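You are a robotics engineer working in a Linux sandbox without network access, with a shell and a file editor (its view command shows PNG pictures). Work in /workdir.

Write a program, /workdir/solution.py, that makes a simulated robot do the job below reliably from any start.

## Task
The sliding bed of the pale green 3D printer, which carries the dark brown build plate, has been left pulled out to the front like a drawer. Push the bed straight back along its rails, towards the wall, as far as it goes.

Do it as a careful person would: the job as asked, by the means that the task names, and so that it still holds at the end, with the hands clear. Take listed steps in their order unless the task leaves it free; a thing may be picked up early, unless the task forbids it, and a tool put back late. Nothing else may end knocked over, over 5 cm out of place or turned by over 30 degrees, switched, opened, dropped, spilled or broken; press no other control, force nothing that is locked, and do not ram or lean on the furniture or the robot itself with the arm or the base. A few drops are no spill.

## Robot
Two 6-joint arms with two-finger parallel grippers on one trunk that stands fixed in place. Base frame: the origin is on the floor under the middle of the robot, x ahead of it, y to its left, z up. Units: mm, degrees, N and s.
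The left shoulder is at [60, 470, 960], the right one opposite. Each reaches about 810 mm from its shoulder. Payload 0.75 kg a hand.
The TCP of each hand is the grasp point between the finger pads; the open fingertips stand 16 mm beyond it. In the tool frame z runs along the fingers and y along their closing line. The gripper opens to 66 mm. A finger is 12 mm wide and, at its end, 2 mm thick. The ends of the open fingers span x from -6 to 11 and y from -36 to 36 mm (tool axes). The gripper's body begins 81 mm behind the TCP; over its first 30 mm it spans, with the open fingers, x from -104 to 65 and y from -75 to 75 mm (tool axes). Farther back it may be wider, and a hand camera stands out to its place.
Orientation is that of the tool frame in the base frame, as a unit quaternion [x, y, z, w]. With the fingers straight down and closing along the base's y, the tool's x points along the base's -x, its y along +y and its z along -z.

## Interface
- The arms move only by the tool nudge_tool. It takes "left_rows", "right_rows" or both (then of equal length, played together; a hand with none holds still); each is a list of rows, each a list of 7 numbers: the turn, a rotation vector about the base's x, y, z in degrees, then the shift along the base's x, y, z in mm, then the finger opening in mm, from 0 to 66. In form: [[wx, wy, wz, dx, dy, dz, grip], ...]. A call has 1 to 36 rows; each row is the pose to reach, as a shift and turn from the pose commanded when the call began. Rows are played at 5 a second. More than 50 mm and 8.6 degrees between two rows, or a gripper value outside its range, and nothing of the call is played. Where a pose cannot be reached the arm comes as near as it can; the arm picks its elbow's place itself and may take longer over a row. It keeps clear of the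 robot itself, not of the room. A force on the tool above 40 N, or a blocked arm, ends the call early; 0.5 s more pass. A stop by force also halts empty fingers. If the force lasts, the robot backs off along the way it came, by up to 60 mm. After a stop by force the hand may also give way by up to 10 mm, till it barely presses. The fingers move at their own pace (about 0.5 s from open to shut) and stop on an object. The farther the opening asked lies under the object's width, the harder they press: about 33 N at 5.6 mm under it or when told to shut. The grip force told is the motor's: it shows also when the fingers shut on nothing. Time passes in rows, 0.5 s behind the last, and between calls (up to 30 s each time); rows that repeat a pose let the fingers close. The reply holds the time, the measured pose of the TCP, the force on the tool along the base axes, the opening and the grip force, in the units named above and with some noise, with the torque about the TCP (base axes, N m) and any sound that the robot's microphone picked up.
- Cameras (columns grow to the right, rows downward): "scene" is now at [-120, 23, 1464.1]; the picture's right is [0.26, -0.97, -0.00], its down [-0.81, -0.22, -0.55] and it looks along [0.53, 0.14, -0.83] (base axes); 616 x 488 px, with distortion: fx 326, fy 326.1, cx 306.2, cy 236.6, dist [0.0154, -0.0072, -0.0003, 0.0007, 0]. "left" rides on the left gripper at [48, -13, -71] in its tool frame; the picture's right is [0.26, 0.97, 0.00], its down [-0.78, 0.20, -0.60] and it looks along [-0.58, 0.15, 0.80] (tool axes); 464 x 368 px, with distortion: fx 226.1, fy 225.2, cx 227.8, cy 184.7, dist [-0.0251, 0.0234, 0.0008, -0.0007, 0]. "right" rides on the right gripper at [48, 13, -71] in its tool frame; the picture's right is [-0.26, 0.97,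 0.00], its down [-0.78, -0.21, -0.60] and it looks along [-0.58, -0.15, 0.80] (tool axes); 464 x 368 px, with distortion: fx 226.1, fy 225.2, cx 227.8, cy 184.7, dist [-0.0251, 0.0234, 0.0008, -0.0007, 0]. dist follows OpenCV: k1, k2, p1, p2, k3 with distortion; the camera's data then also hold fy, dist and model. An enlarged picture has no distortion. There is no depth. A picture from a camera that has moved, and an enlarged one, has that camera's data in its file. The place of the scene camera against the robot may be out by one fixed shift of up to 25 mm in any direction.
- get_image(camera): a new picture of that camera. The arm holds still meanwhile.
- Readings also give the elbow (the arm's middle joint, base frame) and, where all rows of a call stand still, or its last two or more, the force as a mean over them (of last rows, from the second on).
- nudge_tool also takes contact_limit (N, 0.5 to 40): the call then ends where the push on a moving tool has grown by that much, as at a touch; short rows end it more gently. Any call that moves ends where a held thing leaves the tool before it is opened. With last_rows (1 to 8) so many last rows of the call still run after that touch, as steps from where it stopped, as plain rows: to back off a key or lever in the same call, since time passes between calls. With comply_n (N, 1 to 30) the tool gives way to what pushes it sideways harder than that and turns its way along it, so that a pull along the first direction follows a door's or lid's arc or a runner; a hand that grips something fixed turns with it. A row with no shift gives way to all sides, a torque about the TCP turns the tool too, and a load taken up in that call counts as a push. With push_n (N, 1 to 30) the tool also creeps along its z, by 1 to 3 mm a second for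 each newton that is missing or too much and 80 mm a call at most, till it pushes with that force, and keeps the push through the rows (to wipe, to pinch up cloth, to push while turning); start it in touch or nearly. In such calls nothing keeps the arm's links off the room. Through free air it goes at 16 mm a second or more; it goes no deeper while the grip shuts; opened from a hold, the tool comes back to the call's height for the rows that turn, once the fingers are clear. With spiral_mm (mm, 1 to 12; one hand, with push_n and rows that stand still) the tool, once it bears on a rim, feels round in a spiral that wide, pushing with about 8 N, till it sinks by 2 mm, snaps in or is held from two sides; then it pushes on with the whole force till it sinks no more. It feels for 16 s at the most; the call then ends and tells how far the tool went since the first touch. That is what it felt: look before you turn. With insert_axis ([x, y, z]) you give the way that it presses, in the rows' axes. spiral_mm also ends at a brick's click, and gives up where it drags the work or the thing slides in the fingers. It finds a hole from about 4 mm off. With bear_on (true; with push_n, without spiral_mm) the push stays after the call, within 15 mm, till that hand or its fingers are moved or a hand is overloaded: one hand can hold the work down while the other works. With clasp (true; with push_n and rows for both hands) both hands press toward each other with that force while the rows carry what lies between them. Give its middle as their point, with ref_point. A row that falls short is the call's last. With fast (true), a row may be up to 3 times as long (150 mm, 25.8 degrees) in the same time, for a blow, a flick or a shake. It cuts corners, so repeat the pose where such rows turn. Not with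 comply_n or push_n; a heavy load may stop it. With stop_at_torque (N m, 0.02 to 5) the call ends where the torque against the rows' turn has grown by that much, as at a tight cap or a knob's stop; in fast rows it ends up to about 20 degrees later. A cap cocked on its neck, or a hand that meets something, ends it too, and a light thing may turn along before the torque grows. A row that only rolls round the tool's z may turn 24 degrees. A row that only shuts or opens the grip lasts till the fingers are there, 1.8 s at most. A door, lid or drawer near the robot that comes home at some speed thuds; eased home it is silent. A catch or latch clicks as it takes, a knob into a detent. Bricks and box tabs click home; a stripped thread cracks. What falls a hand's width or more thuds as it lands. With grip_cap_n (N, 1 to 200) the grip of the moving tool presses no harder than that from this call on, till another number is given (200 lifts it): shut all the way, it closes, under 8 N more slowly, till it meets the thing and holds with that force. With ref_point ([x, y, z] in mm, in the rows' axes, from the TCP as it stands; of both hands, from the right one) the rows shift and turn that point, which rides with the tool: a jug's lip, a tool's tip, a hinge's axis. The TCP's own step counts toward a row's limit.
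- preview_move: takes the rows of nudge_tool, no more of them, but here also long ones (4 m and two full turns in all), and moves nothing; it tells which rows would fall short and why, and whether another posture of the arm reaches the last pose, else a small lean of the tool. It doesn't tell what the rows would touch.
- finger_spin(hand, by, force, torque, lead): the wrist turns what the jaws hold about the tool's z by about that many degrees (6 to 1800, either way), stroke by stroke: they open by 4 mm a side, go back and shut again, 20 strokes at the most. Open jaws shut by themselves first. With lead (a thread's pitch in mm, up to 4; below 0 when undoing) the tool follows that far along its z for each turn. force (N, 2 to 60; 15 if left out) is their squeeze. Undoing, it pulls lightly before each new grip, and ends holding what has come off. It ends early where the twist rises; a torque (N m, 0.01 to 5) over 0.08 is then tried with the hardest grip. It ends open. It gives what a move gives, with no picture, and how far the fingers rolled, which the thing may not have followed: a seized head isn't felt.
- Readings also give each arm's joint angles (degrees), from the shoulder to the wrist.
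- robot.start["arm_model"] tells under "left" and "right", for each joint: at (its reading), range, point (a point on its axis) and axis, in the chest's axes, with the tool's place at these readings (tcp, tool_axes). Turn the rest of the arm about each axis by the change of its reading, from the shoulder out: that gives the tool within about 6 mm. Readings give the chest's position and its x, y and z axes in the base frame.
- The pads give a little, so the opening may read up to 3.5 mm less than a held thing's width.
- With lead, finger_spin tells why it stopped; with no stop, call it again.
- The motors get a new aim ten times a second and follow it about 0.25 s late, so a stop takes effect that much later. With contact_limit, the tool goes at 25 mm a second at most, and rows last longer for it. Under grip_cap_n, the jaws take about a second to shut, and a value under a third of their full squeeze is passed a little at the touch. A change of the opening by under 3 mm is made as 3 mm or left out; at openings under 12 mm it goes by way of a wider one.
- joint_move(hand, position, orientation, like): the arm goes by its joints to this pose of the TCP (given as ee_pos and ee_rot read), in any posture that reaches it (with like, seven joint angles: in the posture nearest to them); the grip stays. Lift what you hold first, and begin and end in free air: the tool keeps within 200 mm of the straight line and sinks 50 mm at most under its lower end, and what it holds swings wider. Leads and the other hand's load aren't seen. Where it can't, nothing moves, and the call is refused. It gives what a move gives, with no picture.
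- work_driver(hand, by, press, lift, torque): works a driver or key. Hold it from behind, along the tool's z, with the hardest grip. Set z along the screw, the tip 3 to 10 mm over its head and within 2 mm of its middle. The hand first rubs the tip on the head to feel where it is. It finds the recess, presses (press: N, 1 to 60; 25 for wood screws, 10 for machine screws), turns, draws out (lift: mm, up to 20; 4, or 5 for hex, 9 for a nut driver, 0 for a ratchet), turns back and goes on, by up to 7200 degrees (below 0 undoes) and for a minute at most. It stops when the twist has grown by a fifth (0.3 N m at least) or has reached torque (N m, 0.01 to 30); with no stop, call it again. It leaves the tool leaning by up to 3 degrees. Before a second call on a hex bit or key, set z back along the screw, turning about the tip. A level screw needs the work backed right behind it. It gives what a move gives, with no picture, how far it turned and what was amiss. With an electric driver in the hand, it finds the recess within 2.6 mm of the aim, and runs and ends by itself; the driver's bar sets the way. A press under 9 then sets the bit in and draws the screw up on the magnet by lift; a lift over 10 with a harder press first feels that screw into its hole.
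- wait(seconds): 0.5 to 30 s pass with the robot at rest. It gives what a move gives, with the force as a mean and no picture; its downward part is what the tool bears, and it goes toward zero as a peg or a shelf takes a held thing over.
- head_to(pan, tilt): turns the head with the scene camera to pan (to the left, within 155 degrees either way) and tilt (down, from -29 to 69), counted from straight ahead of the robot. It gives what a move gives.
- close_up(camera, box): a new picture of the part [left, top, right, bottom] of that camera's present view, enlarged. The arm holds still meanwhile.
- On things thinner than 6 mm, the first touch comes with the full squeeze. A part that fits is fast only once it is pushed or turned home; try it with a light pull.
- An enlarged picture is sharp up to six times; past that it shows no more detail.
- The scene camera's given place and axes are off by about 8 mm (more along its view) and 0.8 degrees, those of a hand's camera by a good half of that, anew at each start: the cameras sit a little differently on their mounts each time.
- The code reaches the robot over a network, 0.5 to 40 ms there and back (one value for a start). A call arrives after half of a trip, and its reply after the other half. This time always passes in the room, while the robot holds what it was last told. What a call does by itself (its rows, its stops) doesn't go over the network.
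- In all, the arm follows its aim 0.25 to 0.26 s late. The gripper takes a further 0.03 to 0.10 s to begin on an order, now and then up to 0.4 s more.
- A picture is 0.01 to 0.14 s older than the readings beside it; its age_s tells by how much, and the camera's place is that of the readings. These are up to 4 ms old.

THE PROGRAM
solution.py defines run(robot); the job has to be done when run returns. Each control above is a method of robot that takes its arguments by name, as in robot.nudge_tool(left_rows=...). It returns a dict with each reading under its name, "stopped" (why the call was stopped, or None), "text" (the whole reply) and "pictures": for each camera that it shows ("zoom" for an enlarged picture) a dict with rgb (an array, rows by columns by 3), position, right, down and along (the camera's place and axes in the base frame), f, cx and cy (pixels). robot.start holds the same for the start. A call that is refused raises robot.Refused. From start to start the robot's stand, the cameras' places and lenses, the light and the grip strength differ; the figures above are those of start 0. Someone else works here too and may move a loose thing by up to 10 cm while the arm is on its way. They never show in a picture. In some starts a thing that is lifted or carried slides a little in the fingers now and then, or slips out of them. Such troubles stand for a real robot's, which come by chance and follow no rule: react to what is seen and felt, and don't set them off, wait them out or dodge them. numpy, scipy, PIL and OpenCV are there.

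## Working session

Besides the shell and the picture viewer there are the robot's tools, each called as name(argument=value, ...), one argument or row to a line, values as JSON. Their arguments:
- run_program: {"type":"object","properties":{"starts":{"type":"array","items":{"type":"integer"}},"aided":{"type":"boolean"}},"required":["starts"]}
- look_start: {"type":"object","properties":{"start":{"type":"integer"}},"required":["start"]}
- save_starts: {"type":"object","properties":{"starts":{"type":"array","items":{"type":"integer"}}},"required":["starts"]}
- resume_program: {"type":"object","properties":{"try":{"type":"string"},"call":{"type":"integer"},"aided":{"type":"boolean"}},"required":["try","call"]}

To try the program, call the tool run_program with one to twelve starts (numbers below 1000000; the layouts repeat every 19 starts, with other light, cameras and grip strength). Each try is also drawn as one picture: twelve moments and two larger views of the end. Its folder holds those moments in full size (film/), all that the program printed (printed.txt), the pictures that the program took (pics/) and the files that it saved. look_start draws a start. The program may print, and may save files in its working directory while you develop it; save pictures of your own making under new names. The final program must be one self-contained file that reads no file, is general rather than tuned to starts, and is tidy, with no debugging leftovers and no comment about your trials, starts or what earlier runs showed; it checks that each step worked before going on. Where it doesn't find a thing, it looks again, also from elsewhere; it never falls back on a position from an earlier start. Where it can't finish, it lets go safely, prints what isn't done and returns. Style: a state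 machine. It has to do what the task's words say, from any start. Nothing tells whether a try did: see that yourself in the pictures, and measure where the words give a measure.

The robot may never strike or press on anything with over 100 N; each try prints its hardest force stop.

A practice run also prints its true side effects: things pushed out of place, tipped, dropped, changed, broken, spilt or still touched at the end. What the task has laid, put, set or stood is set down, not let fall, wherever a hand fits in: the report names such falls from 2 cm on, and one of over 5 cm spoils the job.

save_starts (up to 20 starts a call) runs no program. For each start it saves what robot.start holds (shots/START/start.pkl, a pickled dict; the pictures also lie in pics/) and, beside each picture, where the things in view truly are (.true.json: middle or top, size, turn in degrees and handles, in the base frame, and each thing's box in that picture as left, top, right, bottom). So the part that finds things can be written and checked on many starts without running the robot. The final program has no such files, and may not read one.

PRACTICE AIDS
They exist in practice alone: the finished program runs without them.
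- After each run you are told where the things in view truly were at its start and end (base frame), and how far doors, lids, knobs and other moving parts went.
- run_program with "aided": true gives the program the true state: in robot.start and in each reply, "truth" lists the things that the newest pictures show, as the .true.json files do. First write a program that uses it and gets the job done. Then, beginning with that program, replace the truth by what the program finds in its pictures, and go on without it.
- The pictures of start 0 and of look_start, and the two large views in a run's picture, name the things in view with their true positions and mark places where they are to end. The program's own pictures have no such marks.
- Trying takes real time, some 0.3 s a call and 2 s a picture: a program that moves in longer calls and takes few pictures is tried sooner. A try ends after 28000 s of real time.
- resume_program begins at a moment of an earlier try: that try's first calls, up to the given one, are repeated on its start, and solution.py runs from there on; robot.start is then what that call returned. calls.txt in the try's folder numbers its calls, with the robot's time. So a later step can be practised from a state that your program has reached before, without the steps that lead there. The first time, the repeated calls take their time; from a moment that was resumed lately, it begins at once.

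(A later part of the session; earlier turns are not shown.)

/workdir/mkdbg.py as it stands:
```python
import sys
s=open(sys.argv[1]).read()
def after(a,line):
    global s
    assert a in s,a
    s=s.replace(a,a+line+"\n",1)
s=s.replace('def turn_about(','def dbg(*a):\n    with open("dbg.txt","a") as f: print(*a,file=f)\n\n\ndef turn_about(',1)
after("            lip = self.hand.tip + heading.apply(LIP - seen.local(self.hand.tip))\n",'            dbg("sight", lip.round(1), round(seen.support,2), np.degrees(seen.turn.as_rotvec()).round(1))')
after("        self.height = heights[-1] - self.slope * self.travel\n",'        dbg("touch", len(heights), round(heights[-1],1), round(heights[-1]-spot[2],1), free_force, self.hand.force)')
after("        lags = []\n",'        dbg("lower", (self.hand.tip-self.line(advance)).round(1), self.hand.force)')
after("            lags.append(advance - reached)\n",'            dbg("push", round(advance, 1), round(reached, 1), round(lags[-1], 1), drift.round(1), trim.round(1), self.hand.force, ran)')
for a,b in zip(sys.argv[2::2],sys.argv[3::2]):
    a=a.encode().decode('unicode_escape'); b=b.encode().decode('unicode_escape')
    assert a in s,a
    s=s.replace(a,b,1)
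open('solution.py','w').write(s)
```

View /workdir/runs/012_start4/film.png

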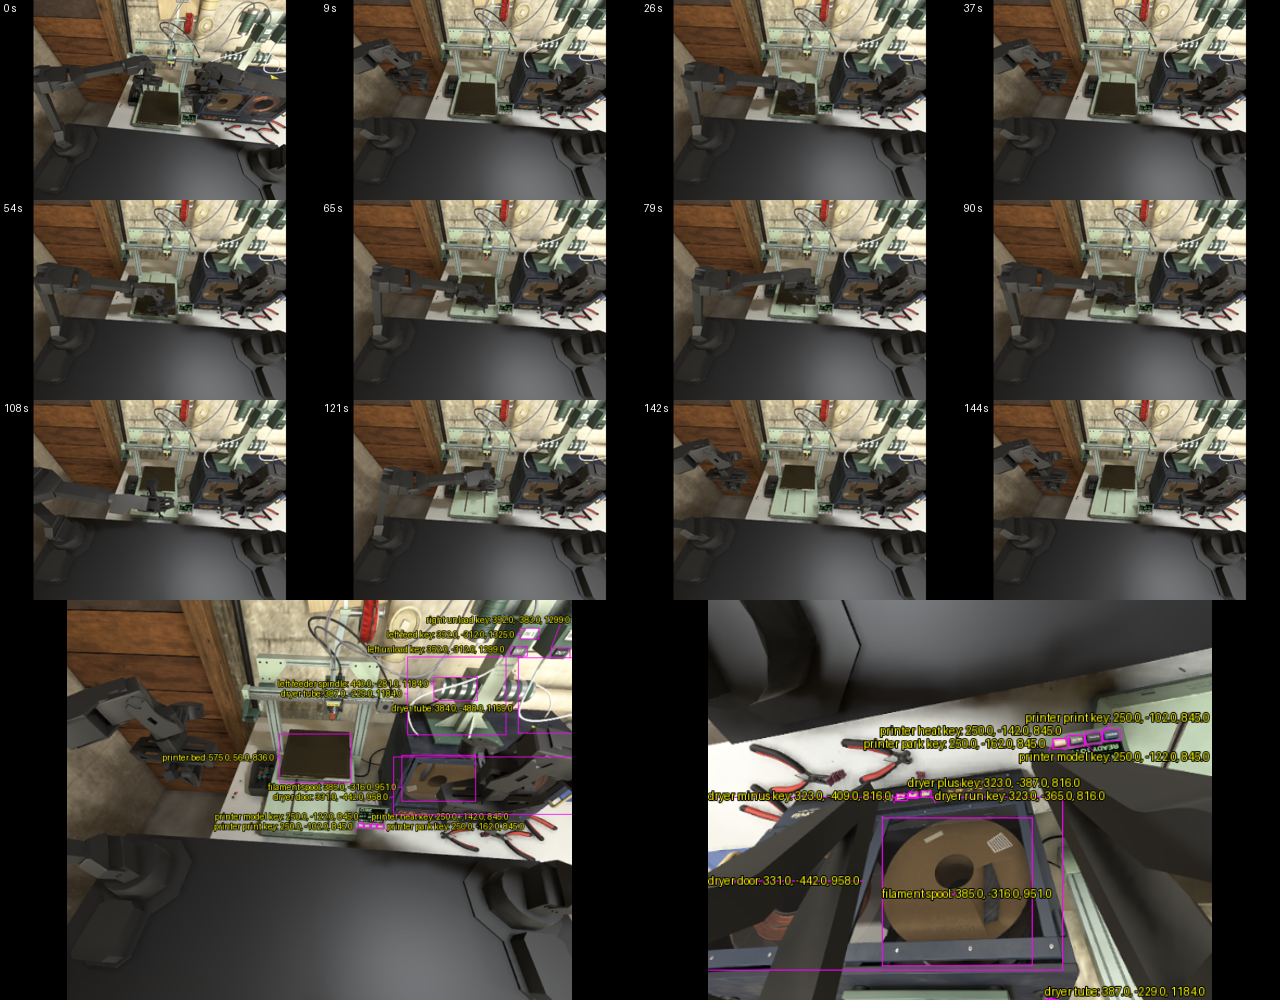

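```bash
cd /workdir && python mkdbg.py v2_clean.py 'for pan, tilt in HEAD_VIEWS:' 'for pan, tilt in []:' '            if plate:\n                self.rest(self.hand)' '            dbg("handview", tip, plate and (plate.centre.round(1), round(plate.support,2), np.degrees(plate.turn.as_rotvec()).round(1)))\n            if plate:\n                self.rest(self.hand)' && python -c "import solution"
```

```text
(no output)
```

run_program(
  starts=[18,4],
)

```text
start 18: the program ran to its end; ended at 130 s after 113 calls; force stops 0; side effects: none; picture: runs/013_start18/film.png
truly, at the start (base frame, mm): printer bed middle [415.0, 106.0, 836.0], slid to -50.0 (shut -50.0, open 160.0); printer park key middle [300.0, -112.0, 845.0], slid to -0.0 (shut 0.0, open 2.0); filament spool middle [435.0, -266.0, 951.0], turned -90.0 degrees; printer heat key middle [300.0, -92.0, 845.0], slid to -0.0 (shut 0.0, open 2.0); dryer tube middle [449.0, -176.0, 1181.0]; printer model key middle [300.0, -72.0, 845.0], slid to -0.0 (shut 0.0, open 2.0); printer print key middle [300.0, -52.0, 845.0], slid to -0.0 (shut 0.0, open 2.0); textured build plate middle [408.0, 105.0, 845.0], turned -90.0 degrees; outer left roller middle [496.0, -214.0, 860.0], turned to -0.6 degrees (shut 0.0, open 360.0); left feeder spindle middle [493.0, -230.0, 1184.0], turned to 0.0 degrees (shut 0.0, open 360.0); print head middle [558.0, 51.0, 1120.0], slid to -0.0 (shut -180.0, open 75.0); printer gantry middle [599.0, 95.0, 1085.0], slid to 200.0 (shut 0.0, open 210.0); printer power switch middle [470.0, -47.0, 794.0], turned to 14.0 degrees (shut -14.0, open 14.0); dryer tube middle [545.0, -203.0, 1195.0]; small zip bag middle [457.0, -111.0, 765.0], turned -90.0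 degrees; dryer door middle [381.0, -392.0, 958.0], turned to 0.0 degrees (shut 0.0, open 92.0)
truly, at the end (base frame, mm): printer bed middle [625.0, 106.0, 836.0], slid to 160.0 (shut -50.0, open 160.0); dryer door middle [381.0, -392.0, 958.0], turned to 0.0 degrees (shut 0.0, open 92.0); printer park key middle [300.0, -112.0, 845.0], slid to -0.0 (shut 0.0, open 2.0); printer heat key middle [300.0, -92.0, 845.0], slid to -0.0 (shut 0.0, open 2.0); filament spool middle [435.0, -266.0, 951.0], turned -90.0 degrees; dryer tube middle [439.0, -176.0, 1184.0]; printer model key middle [300.0, -72.0, 845.0], slid to -0.0 (shut 0.0, open 2.0); printer print key middle [300.0, -52.0, 845.0], slid to -0.0 (shut 0.0, open 2.0); left unload key middle [404.0, -257.0, 1299.0], slid to -0.0 (shut 0.0, open 2.0); dryer run key middle [373.0, -315.0, 816.0], slid to -0.0 (shut 0.0, open 2.0); right unload key middle [401.0, -328.0, 1299.0], slid to -0.0 (shut 0.0, open 2.0); dryer plus key middle [373.0, -337.0, 816.0], slid to -0.0 (shut 0.0, open 2.0); dryer tube middle [434.0, -437.0, 1169.0]; dryer minus key middle [373.0, -359.0, 816.0], slid to -0.0 (shut 0.0, open 2.0); left feed key middle [404.0, -257.0, 1325.0], slid to -0.0 (shut 0.0, open 2.0); dryer stop key middle [373.0, -381.0, 816.0], slid to -0.0 (shut 0.0, open 2.0)
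truly, parts that move: printer bed slides from -50 (shut) to 160 (open) mm: -50 at the start, -50 to 160 on the way, 160 at the end; printer park key slides from 0 (shut) to 2 (open) mm: -0 at the start, -0 to -0 on the way, -0 at the end; printer heat key slides from 0 (shut) to 2 (open) mm: -0 at the start, -0 to -0 on the way, -0 at the end; printer model key slides from 0 (shut) to 2 (open) mm: -0 at the start, -0 to -0 on the way, -0 at the end; printer print key slides from 0 (shut) to 2 (open) mm: -0 at the start, -0 to -0 on the way, -0 at the end; outer left roller turns from 0 (shut) to 360 (open) degrees: -0.6 at the start, -0.6 to -0.6 on the way, -0.6 at the end; left feeder spindle turns from 0 (shut) to 360 (open) degrees: 0 at the start, 0 to 0 on the way, 0 at the end; print head slides from -180 (shut) to 75 (open) mm: -0 at the start, -0 to -0 on the way, -0 at the end
VERIFY: the bed has gone only 201 mm of 210 mm
The bed stopped twice at 201 mm of its 210 mm stroke. It was not forced farther, and the hands are clear.

start 4: the program ran to its end; ended at 80 s after 68 calls; force stops 0; side effects: none; picture: runs/013_start4/film.png
truly, at the start (base frame, mm): printer bed middle [365.0, 56.0, 836.0], slid to -50.0 (shut -50.0, open 160.0); textured build plate middle [358.0, 55.0, 845.0], turned -90.0 degrees; printer heat key middle [250.0, -142.0, 845.0], slid to -0.0 (shut 0.0, open 2.0); printer park key middle [250.0, -162.0, 845.0], slid to -0.0 (shut 0.0, open 2.0); printer model key middle [250.0, -122.0, 845.0], slid to -0.0 (shut 0.0, open 2.0); printer print key middle [250.0, -102.0, 845.0], slid to -0.0 (shut 0.0, open 2.0); dryer tube middle [387.0, -229.0, 1184.0]; filament offcut middle [250.0, -76.0, 819.0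], turned -85.0 degrees; filament spool middle [385.0, -316.0, 951.0], turned -90.0 degrees; print head middle [508.0, 1.0, 1120.0], slid to -0.0 (shut -180.0, open 75.0); printer gantry middle [549.0, 45.0, 1085.0], slid to 200.0 (shut 0.0, open 210.0); left feeder spindle middle [440.0, -281.0, 1184.0], turned to -0.0 degrees (shut 0.0, open 360.0); outer left roller middle [446.0, -264.0, 860.0], turned to -0.6 degrees (shut 0.0, open 360.0); printer power switch middle [420.0, -97.0, 794.0], turned to 14.0 degrees (shut -14.0, open 14.0); purge curl middle [480.0, 238.0, 782.0], turned -162.0 degrees; filament spool middle [493.0, -316.0, 951.0], turned -90.0 degrees
truly, at the end (base frame, mm): printer bed middle [575.0, 56.0, 836.0], slid to 160.0 (shut -50.0, open 160.0); printer park key middle [250.0, -162.0, 845.0], slid to -0.0 (shut 0.0, open 2.0); filament spool middle [385.0, -316.0, 951.0], turned -90.0 degrees; printer heat key middle [250.0, -142.0, 845.0], slid to -0.0 (shut 0.0, open 2.0); dryer tube middle [387.0, -229.0, 1184.0]; dryer door middle [331.0, -442.0, 958.0], turned to 0.0 degrees (shut 0.0, open 92.0); printer model key middle [250.0, -122.0, 845.0], slid to -0.0 (shut 0.0, open 2.0); printer print key middle [250.0, -102.0, 845.0], slid to -0.0 (shut 0.0, open 2.0); left unload key middle [352.0, -312.0, 1299.0], slid to -0.0 (shut 0.0, open 2.0); left feeder spindle middle [440.0, -281.0, 1184.0], turned to -0.0 degrees (shut 0.0, open 360.0); dryer run key middle [323.0, -365.0, 816.0], slid to -0.0 (shut 0.0, open 2.0); dryer plus key middle [323.0, -387.0, 816.0], slid to -0.0 (shut 0.0, open 2.0); right unload key middle [352.0, -383.0, 1299.0], slid to -0.0 (shut 0.0, open 2.0); left feed key middle [352.0, -312.0, 1325.0],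 slid to -0.0 (shut 0.0, open 2.0); dryer minus key middle [323.0, -409.0, 816.0], slid to -0.0 (shut 0.0, open 2.0); dryer tube middle [384.0, -488.0, 1169.0]
truly, parts that move: printer bed slides from -50 (shut) to 160 (open) mm: -50 at the start, -50 to 160 on the way, 160 at the end; printer heat key slides from 0 (shut) to 2 (open) mm: -0 at the start, -0 to -0 on the way, -0 at the end; printer park key slides from 0 (shut) to 2 (open) mm: -0 at the start, -0 to -0 on the way, -0 at the end; printer model key slides from 0 (shut) to 2 (open) mm: -0 at the start, -0 to -0 on the way, -0 at the end; printer print key slides from 0 (shut) to 2 (open) mm: -0 at the start, -0 to -0 on the way, -0 at the end; print head slides from -180 (shut) to 75 (open) mm: -0 at the start, -0 to -0 on the way, -0 at the end; printer gantry slides from 0 (shut) to 210 (open) mm: 200 at the start, 200 to 200 on the way, 200 at the end; left feeder spindle turns from 0 (shut) to 360 (open) degrees: -0 at the start, -0 to -0 on the way, -0 at the end
Done: the bed went 214 mm back to its end stop, and the hands are clear.
```

```bash
cd /workdir && cp v2_clean.py solution.py && python -m pyflakes solution.py 2>&1 | head; grep -n -i "dbg\|open(" solution.py; sed -n '/^class Job/,$p' solution.py | sed -n '1,125p'; tail -4 runs/013_start4/calls.txt | cut -c1-200
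```

```text
python3.13: No module named pyflakes
class Job:
    """The state machine: each state's method does one step, checks it and names the next state."""

    def __init__(self, robot):
        self.robot = robot
        self.hand, self.idle_hand = Hand(robot, "left"), Hand(robot, "right")
        self.first_plate = None  # the plate as it was first found
        self.plate = None  # the plate as it was last seen
        self.lip = None  # the lip, in the terms of the arm's readings
        self.height = None  # the reading at which the fingertips touch the pulled-out plate
        self.slope = 0.0  # how much that reading rises for each mm along the rails
        self.run_up = RUN_UP
        self.at_bed = False  # whether the fingers are down at the bed
        self.stalls = []  # the bed's travel after each push that came to a stop
        self.setbacks = []

    def run(self):
        steps = {State.CLEAR: self.clear, State.LOCATE: self.locate, State.SIGHT: self.sight,
                 State.TOUCH: self.touch, State.LOWER: self.lower, State.PUSH: self.push,
                 State.WITHDRAW: self.withdraw, State.VERIFY: self.verify, State.GIVE_UP: self.give_up}
        state = State.CLEAR
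        while state is not State.END:
            try:
                state = steps[state]()
            except (Setback, self.robot.Refused) as trouble:
                print(f"{state.name}: {trouble}")
                self.setbacks.append(str(trouble))
                state = State.CLEAR if len(self.setbacks) < MAX_SETBACKS else State.GIVE_UP

    @property
    def rails(self):
        return self.first_plate.heading.apply([1.0, 0.0, 0.0])

    @property
    def travel(self):
        return float((self.plate.centre - self.first_plate.centre) @ self.rails)

    def posture(self, travel, side_lean=SIDE_LEAN):
        """The wrist starts ahead of the fingers, off the robot's deck, and ends behind, off the gantry."""
        tilt = np.interp(travel, [10.0, 170.0], [-8.0, 28.0])
        return self.first_plate.heading * turn_about("x", -side_lean) * turn_about("y", -tilt) * FINGERS_DOWN

    def line(self, advance):
        """The fingertips' place on the line of the push, so far past where the lip was sighted."""
        height = self.height + self.slope * (self.travel + advance) - DEPTH
        return np.array([*self.lip[:2], height]) + advance * self.rails

    def rest(self, hand):
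        """Takes a hand off the bed if it is there, then back from the bench and aside."""
        if hand is self.hand and self.at_bed:
            hand.move(hand.tip - 6 * self.rails + 16 * UP, pace=8)
            hand.go(hand.aim - hand.turn.apply([0.0, 0.0, 80.0]), pace=15)
            self.at_bed = False
        goal = REST[hand.side]
        if hand.tip[0] > goal[0] + 40:
            hand.go(np.array([goal[0] + 20, hand.aim[1], max(hand.aim[2], 980.0)]))
        if np.linalg.norm(hand.aim - goal) > 1:
            hand.go(goal, FINGERS_DOWN)

    def survey(self):
        """Finds the plate with the head camera, or else from above with the hand's."""
        for pan, tilt in HEAD_VIEWS:
            self.robot.head_to(pan=pan, tilt=tilt)
            self.hand.read(self.robot.wait(seconds=0.5))
            view = View(self.robot.get_image(camera="scene")["pictures"]["scene"])
            plate = find_plate(view, fit_in_head_view)
            if plate:
                reply = self.robot.close_up(camera="scene", box=view.box_around(plate.place(OUTLINE)))
                enlarged = fit_in_head_view(View(reply["pictures"]["zoom"]), plate)
                return enlarged if enlarged.support > 0.6 else plate
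        for tip in HAND_VIEWS:
            self.hand.go(np.array(tip), turn_about("y", -22) * FINGERS_DOWN, OPEN)
            plate = find_plate(self.hand.look(), fit_in_hand_view)
            if plate:
                self.rest(self.hand)
                return plate
        raise Setback("the build plate was not found")

    def clear(self):
        """Gets both arms off the bench and out of the head camera's view."""
        self.rest(self.hand)
        self.rest(self.idle_hand)
        return State.LOCATE

    def locate(self):
        self.plate = self.survey()
        self.first_plate = self.first_plate or self.plate
        return State.SIGHT

    def sight(self):
        """Measures the lip from the fingertips with the hand's camera, until two views agree."""
        heading = self.first_plate.heading
        swing = turn_about("y", -np.interp(self.travel, [40.0, 170.0], [0.0, 24.0]))
        lip, sightings = self.plate.place(LIP), []
        for offset in LOOKOUTS:
            self.hand.go(lip + (heading * swing).apply(offset), heading * swing * FINGERS_DOWN, OPEN)
            seen = fit_in_hand_view(self.hand.look(), Plate(lip - heading.apply(LIP), heading))
            if seen.support < 0.45:
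                continue
            lip = self.hand.tip + heading.apply(LIP - seen.local(self.hand.tip))
            for earlier in sightings:
                if np.linalg.norm(lip - earlier) < 9:
                    self.lip = (lip + earlier) / 2
                    self.slope = PITCH_SHARE * seen.turn.apply([1.0, 0.0, 0.0])[2]
                    return State.TOUCH if self.height is None or self.travel < STROKE / 2 else State.LOWER
            sightings.append(lip)
        raise Setback("the hand's camera gave no steady place for the bed's lip")

    def touch(self):
        """Feels the plate's height: the fingertips sink in small steps until they stay behind."""
        spot = self.lip + TOUCH_INSET * self.rails
        self.hand.go(spot + 60 * UP, self.posture(self.travel), SHUT)
        self.at_bed = True
        self.hand.go(spot + 17 * UP, pace=10)
        heights, free_force = [self.hand.tip[2]], self.hand.force[2]
        while self.hand.aim[2] > spot[2] - 36:
            self.hand.go(self.hand.aim - SHORT_STEP * UP)
            heights.append(self.hand.tip[2])
            if len(heights) > 2 and heights[-3] - heights[-1] < 1.0 and self.hand.force[2] > free_force + 2:
                break
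        else:
            raise Setback("the fingertips did not meet the plate")
        if abs(heights[-1] - spot[2]) > 24:
            raise Setback("the plate was felt at another height than it was seen")
        self.height = heights[-1] - self.slope * self.travel
65 75.0 s nudge_tool
66 76.0 s wait
67 76.0 s get_image
68 80.2 s nudge_tool
```

run_program(
  starts=[1000,1001,1002,1004,1005,1006,1007,1008,1009,1011,1012,1013],
)

```text
start 1000: the program ran to its end; ended at 63 s after 56 calls; force stops 0; side effects: none; picture: runs/014_start1000/film.png
truly, at the start (base frame, mm): printer bed middle [415.0, 106.0, 836.0], slid to -50.0 (shut -50.0, open 160.0); printer park key middle [300.0, -112.0, 845.0], slid to -0.0 (shut 0.0, open 2.0); printer heat key middle [300.0, -92.0, 845.0], slid to -0.0 (shut 0.0, open 2.0); printer model key middle [300.0, -72.0, 845.0], slid to -0.0 (shut 0.0, open 2.0); printer print key middle [300.0, -52.0, 845.0], slid to -0.0 (shut 0.0, open 2.0); filament spool middle [435.0, -266.0, 951.0], turned -90.0 degrees; filament offcut middle [300.0, -26.0, 819.0], turned -85.0 degrees; dryer tube middle [437.0, -179.0, 1184.0]; textured build plate middle [408.0, 105.0, 845.0], turned -90.0 degrees; outer left roller middle [496.0, -214.0, 860.0], turned to -0.6 degrees (shut 0.0, open 360.0); printer power switch middle [470.0, -47.0, 794.0], turned to 14.0 degrees (shut -14.0, open 14.0); dryer run key middle [373.0, -315.0, 816.0], slid to -0.0 (shut 0.0, open 2.0); small zip bag middle [457.0, -111.0, 765.0], turned -90.0 degrees; left feeder spindle middle [490.0, -231.0, 1184.0], turned to -0.0 degrees (shut 0.0, open 360.0); print head middle [558.0, 51.0, 1120.0], slid to -0.0 (shut -180.0,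 open 75.0); printer gantry middle [599.0, 95.0, 1085.0], slid to 200.0 (shut 0.0, open 210.0)
truly, at the end (base frame, mm): printer bed middle [625.0, 106.0, 836.0], slid to 160.0 (shut -50.0, open 160.0); dryer door middle [381.0, -392.0, 958.0], turned to 0.0 degrees (shut 0.0, open 92.0); printer park key middle [300.0, -112.0, 845.0], slid to -0.0 (shut 0.0, open 2.0); printer heat key middle [300.0, -92.0, 845.0], slid to -0.0 (shut 0.0, open 2.0); filament spool middle [435.0, -266.0, 951.0], turned -90.0 degrees; printer model key middle [300.0, -72.0, 845.0], slid to -0.0 (shut 0.0, open 2.0); dryer tube middle [437.0, -179.0, 1184.0]; printer print key middle [300.0, -52.0, 845.0], slid to -0.0 (shut 0.0, open 2.0); left unload key middle [402.0, -262.0, 1299.0], slid to -0.0 (shut 0.0, open 2.0); dryer run key middle [373.0, -315.0, 816.0], slid to -0.0 (shut 0.0, open 2.0); dryer plus key middle [373.0, -337.0, 816.0], slid to -0.0 (shut 0.0, open 2.0); right unload key middle [402.0, -333.0, 1299.0], slid to -0.0 (shut 0.0, open 2.0); dryer minus key middle [373.0, -359.0, 816.0], slid to -0.0 (shut 0.0, open 2.0); dryer tube middle [434.0, -438.0, 1169.0]; left feed key middle [402.0, -262.0, 1325.0], slid to -0.0 (shut 0.0, open 2.0); dryer stop key middle [373.0, -381.0, 816.0], slid to -0.0 (shut 0.0, open 2.0)
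truly, parts that move: printer bed slides from -50 (shut) to 160 (open) mm: -50 at the start, -50 to 160 on the way, 160 at the end; printer park key slides from 0 (shut) to 2 (open) mm: -0 at the start, -0 to -0 on the way, -0 at the end; printer heat key slides from 0 (shut) to 2 (open) mm: -0 at the start, -0 to -0 on the way, -0 at the end; printer model key slides from 0 (shut) to 2 (open) mm: -0 at the start, -0 to -0 on the way, -0 at the end; printer print key slides from 0 (shut) to 2 (open) mm: -0 at the start, -0 to -0 on the way, -0 at the end; outer left roller turns from 0 (shut) to 360 (open) degrees: -0.6 at the start, -0.6 to -0.6 on the way, -0.6 at the end; printer power switch turns from -14 (shut) to 14 (open) degrees: 14 at the start, 14 to 14 on the way, 14 at the end; dryer run key slides from 0 (shut) to 2 (open) mm: -0 at the start, -0 to -0 on the way, -0 at the end
Done: the bed went 211 mm back to its end stop, and the hands are clear.

start 1001: the program ran to its end; ended at 67 s after 62 calls; force stops 0; side effects: none; picture: runs/014_start1001/film.png
truly, at the start (base frame, mm): printer bed middle [365.0, 56.0, 836.0], slid to -50.0 (shut -50.0, open 160.0); dryer tube middle [400.0, -205.0, 1185.0]; textured build plate middle [358.0, 55.0, 845.0], turned -90.0 degrees; filament spool middle [385.0, -316.0, 951.0], turned -90.0 degrees; printer park key middle [250.0, -162.0, 845.0], slid to -0.0 (shut 0.0, open 2.0); printer heat key middle [250.0, -142.0, 845.0], slid to -0.0 (shut 0.0, open 2.0); printer model key middle [250.0, -122.0, 845.0], slid to -0.0 (shut 0.0, open 2.0); print head middle [508.0, 1.0, 1120.0], slid to -0.0 (shut -180.0, open 75.0); printer print key middle [250.0, -102.0, 845.0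], slid to -0.0 (shut 0.0, open 2.0); printer gantry middle [549.0, 45.0, 1085.0], slid to 200.0 (shut 0.0, open 210.0); dryer tube middle [495.0, -246.0, 1195.0]; outer left roller middle [446.0, -264.0, 860.0], turned to -0.6 degrees (shut 0.0, open 360.0); feed tube middle [428.0, -152.0, 1285.0]; filament feeder middle [427.0, -325.0, 1222.0], turned -104.0 degrees; left unload key middle [348.0, -270.0, 1299.0], slid to -0.0 (shut 0.0, open 2.0); right feeder spindle middle [410.0, -389.0, 1184.0], turned to 0.0 degrees (shut 0.0, open 360.0)
truly, at the end (base frame, mm): printer bed middle [575.0, 56.0, 836.0], slid to 160.0 (shut -50.0, open 160.0); printer park key middle [250.0, -162.0, 845.0], slid to -0.0 (shut 0.0, open 2.0); printer heat key middle [250.0, -142.0, 845.0], slid to -0.0 (shut 0.0, open 2.0); filament spool middle [385.0, -316.0, 951.0], turned -90.0 degrees; printer model key middle [250.0, -122.0, 845.0], slid to -0.0 (shut 0.0, open 2.0); dryer tube middle [390.0, -206.0, 1180.0]; dryer door middle [331.0, -442.0, 958.0], turned to 0.0 degrees (shut 0.0, open 92.0); printer print key middle [250.0, -102.0, 845.0], slid to -0.0 (shut 0.0, open 2.0); right unload key middle [331.0, -339.0, 1299.0], slid to -0.0 (shut 0.0, open 2.0); left unload key middle [348.0, -270.0, 1299.0], slid to -0.0 (shut 0.0, open 2.0); right feeder spindle middle [410.0, -389.0, 1184.0], turned to 0.0 degrees (shut 0.0, open 360.0); left feeder spindle middle [441.0, -261.0, 1184.0], turned to 0.0 degrees (shut 0.0, open 360.0); dryer run key middle [323.0, -365.0, 816.0], slid to -0.0 (shut 0.0, open 2.0); right feed key middle [331.0, -339.0, 1325.0], slid to -0.0 (shut 0.0, open 2.0); left feed key middle [348.0, -270.0, 1325.0], slid to -0.0 (shut 0.0, open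 2.0); dryer plus key middle [323.0, -387.0, 816.0], slid to -0.0 (shut 0.0, open 2.0)
truly, parts that move: printer bed slides from -50 (shut) to 160 (open) mm: -50 at the start, -50 to 160 on the way, 160 at the end; printer park key slides from 0 (shut) to 2 (open) mm: -0 at the start, -0 to -0 on the way, -0 at the end; printer heat key slides from 0 (shut) to 2 (open) mm: -0 at the start, -0 to -0 on the way, -0 at the end; printer model key slides from 0 (shut) to 2 (open) mm: -0 at the start, -0 to -0 on the way, -0 at the end; print head slides from -180 (shut) to 75 (open) mm: -0 at the start, -0 to -0 on the way, -0 at the end; printer print key slides from 0 (shut) to 2 (open) mm: -0 at the start, -0 to -0 on the way, -0 at the end; printer gantry slides from 0 (shut) to 210 (open) mm: 200 at the start, 200 to 200 on the way, 200 at the end; outer left roller turns from 0 (shut) to 360 (open) degrees: -0.6 at the start, -0.6 to -0.6 on the way, -0.6 at the end
Done: the bed went 211 mm back to its end stop, and the hands are clear.

start 1002: the program ran to its end; ended at 66 s after 62 calls; force stops 0; side effects: none; picture: runs/014_start1002/film.png
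truly, at the start (base frame, mm): printer bed middle [415.0, 106.0, 836.0], slid to -50.0 (shut -50.0, open 160.0); dryer tube middle [437.0, -179.0, 1184.0]; printer park key middle [300.0, -113.0, 845.0], slid to -0.0 (shut 0.0, open 2.0); printer heat key middle [300.0, -93.0, 845.0], slid to -0.0 (shut 0.0, open 2.0); printer model key middle [300.0, -73.0, 845.0], slid to -0.0 (shut 0.0, open 2.0); printer print key middle [300.0, -53.0, 845.0], slid to -0.0 (shut 0.0, open 2.0); filament spool middle [435.0, -266.0, 951.0], turned -90.0 degrees; filament offcut middle [300.0, -26.0, 819.0], turned -85.0 degrees; textured build plate middle [408.0, 105.0, 845.0], turned -90.0 degrees; left feeder spindle middle [490.0, -231.0, 1184.0], turned to -0.0 degrees (shut 0.0, open 360.0); print head middle [558.0, 51.0, 1120.0], slid to -0.0 (shut -180.0, open 75.0); printer gantry middle [599.0, 95.0, 1085.0], slid to 200.0 (shut 0.0, open 210.0); feed tube middle [477.0, -112.0, 1287.0]; dryer tube middle [543.0, -203.0, 1195.0]; outer left roller middle [496.0, -214.0, 860.0], turned to -0.6 degrees (shut 0.0, open 360.0); dryer door middle [381.0, -393.0, 958.0], turned to 0.0 degrees (shut 0.0, open 92.0)
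truly, at the end (base frame, mm): printer bed middle [625.0, 106.0, 836.0], slid to 160.0 (shut -50.0, open 160.0); dryer door middle [381.0, -393.0, 958.0], turned to 0.0 degrees (shut 0.0, open 92.0); printer park key middle [300.0, -113.0, 845.0], slid to -0.0 (shut 0.0, open 2.0); filament spool middle [435.0, -266.0, 951.0], turned -90.0 degrees; printer heat key middle [300.0, -93.0, 845.0], slid to -0.0 (shut 0.0, open 2.0); dryer tube middle [437.0, -179.0, 1184.0]; printer model key middle [300.0, -73.0, 845.0], slid to -0.0 (shut 0.0, open 2.0); printer print key middle [300.0, -53.0, 845.0], slid to -0.0 (shut 0.0, open 2.0); dryer run key middle [373.0, -315.0, 816.0], slid to -0.0 (shut 0.0, open 2.0); left unload key middle [402.0, -262.0, 1299.0], slid to -0.0 (shut 0.0, open 2.0); dryer plus key middle [373.0, -337.0, 816.0], slid to -0.0 (shut 0.0, open 2.0); right unload key middle [402.0, -333.0, 1299.0], slid to -0.0 (shut 0.0, open 2.0); dryer minus key middle [373.0, -359.0, 816.0], slid to -0.0 (shut 0.0, open 2.0); dryer tube middle [433.0, -438.0, 1169.0]; dryer stop key middle [373.0, -381.0, 816.0], slid to -0.0 (shut 0.0, open 2.0); left feed key middle [402.0, -262.0, 1325.0], slid to -0.0 (shut 0.0, open 2.0)
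truly, parts that move: printer bed slides from -50 (shut) to 160 (open) mm: -50 at the start, -50 to 160 on the way, 160 at the end; printer park key slides from 0 (shut) to 2 (open) mm: -0 at the start, -0 to -0 on the way, -0 at the end; printer heat key slides from 0 (shut) to 2 (open) mm: -0 at the start, -0 to -0 on the way, -0 at the end; printer model key slides from 0 (shut) to 2 (open) mm: -0 at the start, -0 to -0 on the way, -0 at the end; printer print key slides from 0 (shut) to 2 (open) mm: -0 at the start, -0 to -0 on the way, -0 at the end; left feeder spindle turns from 0 (shut) to 360 (open) degrees: -0 at the start, -0 to -0 on the way, -0 at the end; print head slides from -180 (shut) to 75 (open) mm: -0 at the start, -0 to -0 on the way, -0 at the end; printer gantry slides from 0 (shut) to 210 (open) mm: 200 at the start, 200 to 200 on the way, 200 at the end
Done: the bed went 211 mm back to its end stop, and the hands are clear.

start 1004: the program ran to its end; ended at 64 s after 58 calls; force stops 0; side effects: none; picture: runs/014_start1004/film.png
truly, at the start (base frame, mm): printer bed middle [415.0, 106.0, 836.0], slid to -50.0 (shut -50.0, open 160.0); printer park key middle [300.0, -113.0, 845.0], slid to -0.0 (shut 0.0, open 2.0); printer heat key middle [300.0, -93.0, 845.0], slid to -0.0 (shut 0.0, open 2.0); printer model key middle [300.0, -73.0, 845.0], slid to -0.0 (shut 0.0, open 2.0); filament spool middle [435.0, -266.0, 951.0], turned -90.0 degrees; printer print key middle [300.0, -53.0, 845.0], slid to -0.0 (shut 0.0, open 2.0); dryer tube middle [437.0, -179.0, 1184.0]; outer left roller middle [496.0, -214.0, 860.0], turned to -0.6 degrees (shut 0.0, open 360.0); textured build plate middle [408.0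, 105.0, 845.0], turned -90.0 degrees; filament spool middle [543.0, -266.0, 951.0], turned -90.0 degrees; dryer run key middle [373.0, -315.0, 816.0], slid to -0.0 (shut 0.0, open 2.0); dryer door middle [381.0, -393.0, 958.0], turned to 0.0 degrees (shut 0.0, open 92.0); left feeder spindle middle [490.0, -231.0, 1184.0], turned to -0.0 degrees (shut 0.0, open 360.0); small zip bag middle [457.0, -111.0, 765.0], turned -90.0 degrees; dryer plus key middle [373.0, -337.0, 816.0], slid to -0.0 (shut 0.0, open 2.0); print head middle [558.0, 51.0, 1120.0], slid to -0.0 (shut -180.0, open 75.0)
truly, at the end (base frame, mm): printer bed middle [625.0, 106.0, 836.0], slid to 160.0 (shut -50.0, open 160.0); dryer door middle [381.0, -393.0, 958.0], turned to 0.0 degrees (shut 0.0, open 92.0); printer park key middle [300.0, -113.0, 845.0], slid to -0.0 (shut 0.0, open 2.0); printer heat key middle [300.0, -93.0, 845.0], slid to -0.0 (shut 0.0, open 2.0); filament spool middle [435.0, -266.0, 951.0], turned -90.0 degrees; dryer tube middle [437.0, -179.0, 1184.0]; printer model key middle [300.0, -73.0, 845.0], slid to -0.0 (shut 0.0, open 2.0); printer print key middle [300.0, -53.0, 845.0], slid to -0.0 (shut 0.0, open 2.0); left unload key middle [402.0, -262.0, 1299.0], slid to -0.0 (shut 0.0, open 2.0); dryer run key middle [373.0, -315.0, 816.0], slid to -0.0 (shut 0.0, open 2.0); dryer plus key middle [373.0, -337.0, 816.0], slid to -0.0 (shut 0.0, open 2.0); right unload key middle [402.0, -333.0, 1299.0], slid to -0.0 (shut 0.0, open 2.0); dryer tube middle [433.0, -438.0, 1169.0]; dryer minus key middle [373.0, -359.0, 816.0], slid to -0.0 (shut 0.0, open 2.0); left feed key middle [402.0, -262.0, 1325.0], slid to -0.0 (shut 0.0, open 2.0); dryer stop key middle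 [373.0, -381.0, 816.0], slid to -0.0 (shut 0.0, open 2.0)
truly, parts that move: printer bed slides from -50 (shut) to 160 (open) mm: -50 at the start, -50 to 160 on the way, 160 at the end; printer park key slides from 0 (shut) to 2 (open) mm: -0 at the start, -0 to -0 on the way, -0 at the end; printer heat key slides from 0 (shut) to 2 (open) mm: -0 at the start, -0 to -0 on the way, -0 at the end; printer model key slides from 0 (shut) to 2 (open) mm: -0 at the start, -0 to -0 on the way, -0 at the end; printer print key slides from 0 (shut) to 2 (open) mm: -0 at the start, -0 to -0 on the way, -0 at the end; outer left roller turns from 0 (shut) to 360 (open) degrees: -0.6 at the start, -0.6 to -0.6 on the way, -0.6 at the end; dryer run key slides from 0 (shut) to 2 (open) mm: -0 at the start, -0 to -0 on the way, -0 at the end; dryer door turns from 0 (shut) to 92 (open) degrees: 0 at the start, 0 to 0 on the way, 0 at the end
Done: the bed went 211 mm back to its end stop, and the hands are clear.

start 1005: the program ran to its end; ended at 64 s after 58 calls; force stops 0; side effects: none; picture: runs/014_start1005/film.png
truly, at the start (base frame, mm): printer bed middle [365.0, 56.0, 836.0], slid to -50.0 (shut -50.0, open 160.0); dryer tube middle [388.0, -228.0, 1185.0]; filament spool middle [385.0, -316.0, 951.0], turned -90.0 degrees; print head middle [508.0, 1.0, 1120.0], slid to -0.0 (shut -180.0, open 75.0); textured build plate middle [358.0, 55.0, 845.0], turned -90.0 degrees; printer park key middle [250.0, -163.0, 845.0], slid to -0.0 (shut 0.0, open 2.0); left feeder spindle middle [440.0, -281.0, 1184.0], turned to -0.0 degrees (shut 0.0, open 360.0); printer heat key middle [250.0, -143.0, 845.0], slid to -0.0 (shut 0.0,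 open 2.0); printer gantry middle [549.0, 45.0, 1085.0], slid to 200.0 (shut 0.0, open 210.0); printer model key middle [250.0, -123.0, 845.0], slid to -0.0 (shut 0.0, open 2.0); printer print key middle [250.0, -103.0, 845.0], slid to -0.0 (shut 0.0, open 2.0); filament spool middle [493.0, -316.0, 951.0], turned -90.0 degrees; outer left roller middle [446.0, -264.0, 860.0], turned to -0.6 degrees (shut 0.0, open 360.0); dryer tube middle [493.0, -253.0, 1195.0]; dryer door middle [331.0, -443.0, 958.0], turned to 0.0 degrees (shut 0.0, open 92.0); filament feeder middle [441.0, -347.0, 1222.0], turned -90.0 degrees
truly, at the end (base frame, mm): printer bed middle [575.0, 56.0, 836.0], slid to 160.0 (shut -50.0, open 160.0); printer park key middle [250.0, -163.0, 845.0], slid to -0.0 (shut 0.0, open 2.0); printer heat key middle [250.0, -143.0, 845.0], slid to -0.0 (shut 0.0, open 2.0); dryer tube middle [386.0, -229.0, 1184.0]; printer model key middle [250.0, -123.0, 845.0], slid to -0.0 (shut 0.0, open 2.0); filament spool middle [385.0, -316.0, 951.0], turned -90.0 degrees; dryer door middle [331.0, -443.0, 958.0], turned to 0.0 degrees (shut 0.0, open 92.0); printer print key middle [250.0, -103.0, 845.0], slid to -0.0 (shut 0.0, open 2.0); left unload key middle [352.0, -312.0, 1299.0], slid to -0.0 (shut 0.0, open 2.0); left feeder spindle middle [440.0, -281.0, 1184.0], turned to -0.0 degrees (shut 0.0, open 360.0); dryer run key middle [323.0, -365.0, 816.0], slid to -0.0 (shut 0.0, open 2.0); dryer plus key middle [323.0, -387.0, 816.0], slid to -0.0 (shut 0.0, open 2.0); dryer minus key middle [323.0, -409.0, 816.0], slid to -0.0 (shut 0.0, open 2.0); dryer tube middle [383.0, -488.0, 1169.0]; filament feeder middle [441.0, -347.0, 1222.0], turned -90.0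 degrees; right feeder spindle middle [440.0, -413.0, 1184.0], turned to -0.0 degrees (shut 0.0, open 360.0)
truly, parts that move: printer bed slides from -50 (shut) to 160 (open) mm: -50 at the start, -50 to 160 on the way, 160 at the end; print head slides from -180 (shut) to 75 (open) mm: -0 at the start, -0 to -0 on the way, -0 at the end; printer park key slides from 0 (shut) to 2 (open) mm: -0 at the start, -0 to -0 on the way, -0 at the end; left feeder spindle turns from 0 (shut) to 360 (open) degrees: -0 at the start, -0 to -0 on the way, -0 at the end; printer heat key slides from 0 (shut) to 2 (open) mm: -0 at the start, -0 to -0 on the way, -0 at the end; printer gantry slides from 0 (shut) to 210 (open) mm: 200 at the start, 200 to 200 on the way, 200 at the end; printer model key slides from 0 (shut) to 2 (open) mm: -0 at the start, -0 to -0 on the way, -0 at the end; printer print key slides from 0 (shut) to 2 (open) mm: -0 at the start, -0 to -0 on the way, -0 at the end
Done: the bed went 211 mm back to its end stop, and the hands are clear.

start 1006: the program ran to its end; ended at 68 s after 62 calls; force stops 0; side effects: none; picture: runs/014_start1006/film.png
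truly, at the start (base frame, mm): printer bed middle [415.0, 106.0, 836.0], slid to -50.0 (shut -50.0, open 160.0); printer park key middle [300.0, -112.0, 845.0], slid to -0.0 (shut 0.0, open 2.0); printer heat key middle [300.0, -92.0, 845.0], slid to -0.0 (shut 0.0, open 2.0); printer model key middle [300.0, -72.0, 845.0], slid to -0.0 (shut 0.0, open 2.0); filament spool middle [435.0, -266.0, 951.0], turned -90.0 degrees; printer print key middle [300.0, -52.0, 845.0], slid to -0.0 (shut 0.0, open 2.0); filament offcut middle [300.0, -26.0, 819.0], turned -85.0 degrees; dryer tube middle [437.0, -179.0, 1184.0]; textured build plate middle [408.0, 105.0, 845.0], turned -90.0 degrees; outer left roller middle [496.0, -214.0, 860.0], turned to -0.6 degrees (shut 0.0, open 360.0); dryer run key middle [373.0, -315.0, 816.0], slid to -0.0 (shut 0.0, open 2.0); filament spool middle [543.0, -266.0, 951.0], turned -90.0 degrees; dryer door middle [381.0, -392.0, 958.0], turned to 0.0 degrees (shut 0.0, open 92.0); print head middle [558.0, 51.0, 1120.0], slid to -0.0 (shut -180.0, open 75.0); left feeder spindle middle [490.0, -231.0, 1184.0], turned to -0.0 degrees (shut 0.0, open 360.0); small zip bag middle [457.0, -111.0, 765.0], turned -90.0 degrees
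truly, at the end (base frame, mm): printer bed middle [625.0, 106.0, 836.0], slid to 160.0 (shut -50.0, open 160.0); dryer door middle [381.0, -392.0, 958.0], turned to 0.0 degrees (shut 0.0, open 92.0); printer park key middle [300.0, -112.0, 845.0], slid to -0.0 (shut 0.0, open 2.0); printer heat key middle [300.0, -92.0, 845.0], slid to -0.0 (shut 0.0, open 2.0); filament spool middle [435.0, -266.0, 951.0], turned -90.0 degrees; printer model key middle [300.0, -72.0, 845.0], slid to -0.0 (shut 0.0, open 2.0); dryer tube middle [437.0, -179.0, 1184.0]; printer print key middle [300.0, -52.0, 845.0], slid to -0.0 (shut 0.0, open 2.0); left unload key middle [402.0, -262.0, 1299.0], slid to -0.0 (shut 0.0, open 2.0); dryer run key middle [373.0, -315.0, 816.0], slid to -0.0 (shut 0.0, open 2.0); dryer plus key middle [373.0, -337.0, 816.0], slid to -0.0 (shut 0.0, open 2.0); right unload key middle [402.0, -333.0, 1299.0], slid to -0.0 (shut 0.0, open 2.0); dryer tube middle [434.0, -438.0, 1169.0]; dryer minus key middle [373.0, -359.0, 816.0], slid to -0.0 (shut 0.0, open 2.0); left feed key middle [402.0, -262.0, 1325.0], slid to -0.0 (shut 0.0, open 2.0); dryer stop key middle [373.0, -381.0, 816.0], slid to -0.0 (shut 0.0, open 2.0)
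truly, parts that move: printer bed slides from -50 (shut) to 160 (open) mm: -50 at the start, -50 to 160 on the way, 160 at the end; printer park key slides from 0 (shut) to 2 (open) mm: -0 at the start, -0 to -0 on the way, -0 at the end; printer heat key slides from 0 (shut) to 2 (open) mm: -0 at the start, -0 to -0 on the way, -0 at the end; printer model key slides from 0 (shut) to 2 (open) mm: -0 at the start, -0 to -0 on the way, -0 at the end; printer print key slides from 0 (shut) to 2 (open) mm: -0 at the start, -0 to -0 on the way, -0 at the end; outer left roller turns from 0 (shut) to 360 (open) degrees: -0.6 at the start, -0.6 to -0.6 on the way, -0.6 at the end; dryer run key slides from 0 (shut) to 2 (open) mm: -0 at the start, -0 to -0 on the way, -0 at the end; dryer door turns from 0 (shut) to 92 (open) degrees: 0 at the start, 0 to 0 on the way, 0 at the end
Done: the bed went 212 mm back to its end stop, and the hands are clear.

start 1007: the program ran to its end; ended at 66 s after 62 calls; force stops 0; side effects: none; picture: runs/014_start1007/film.png
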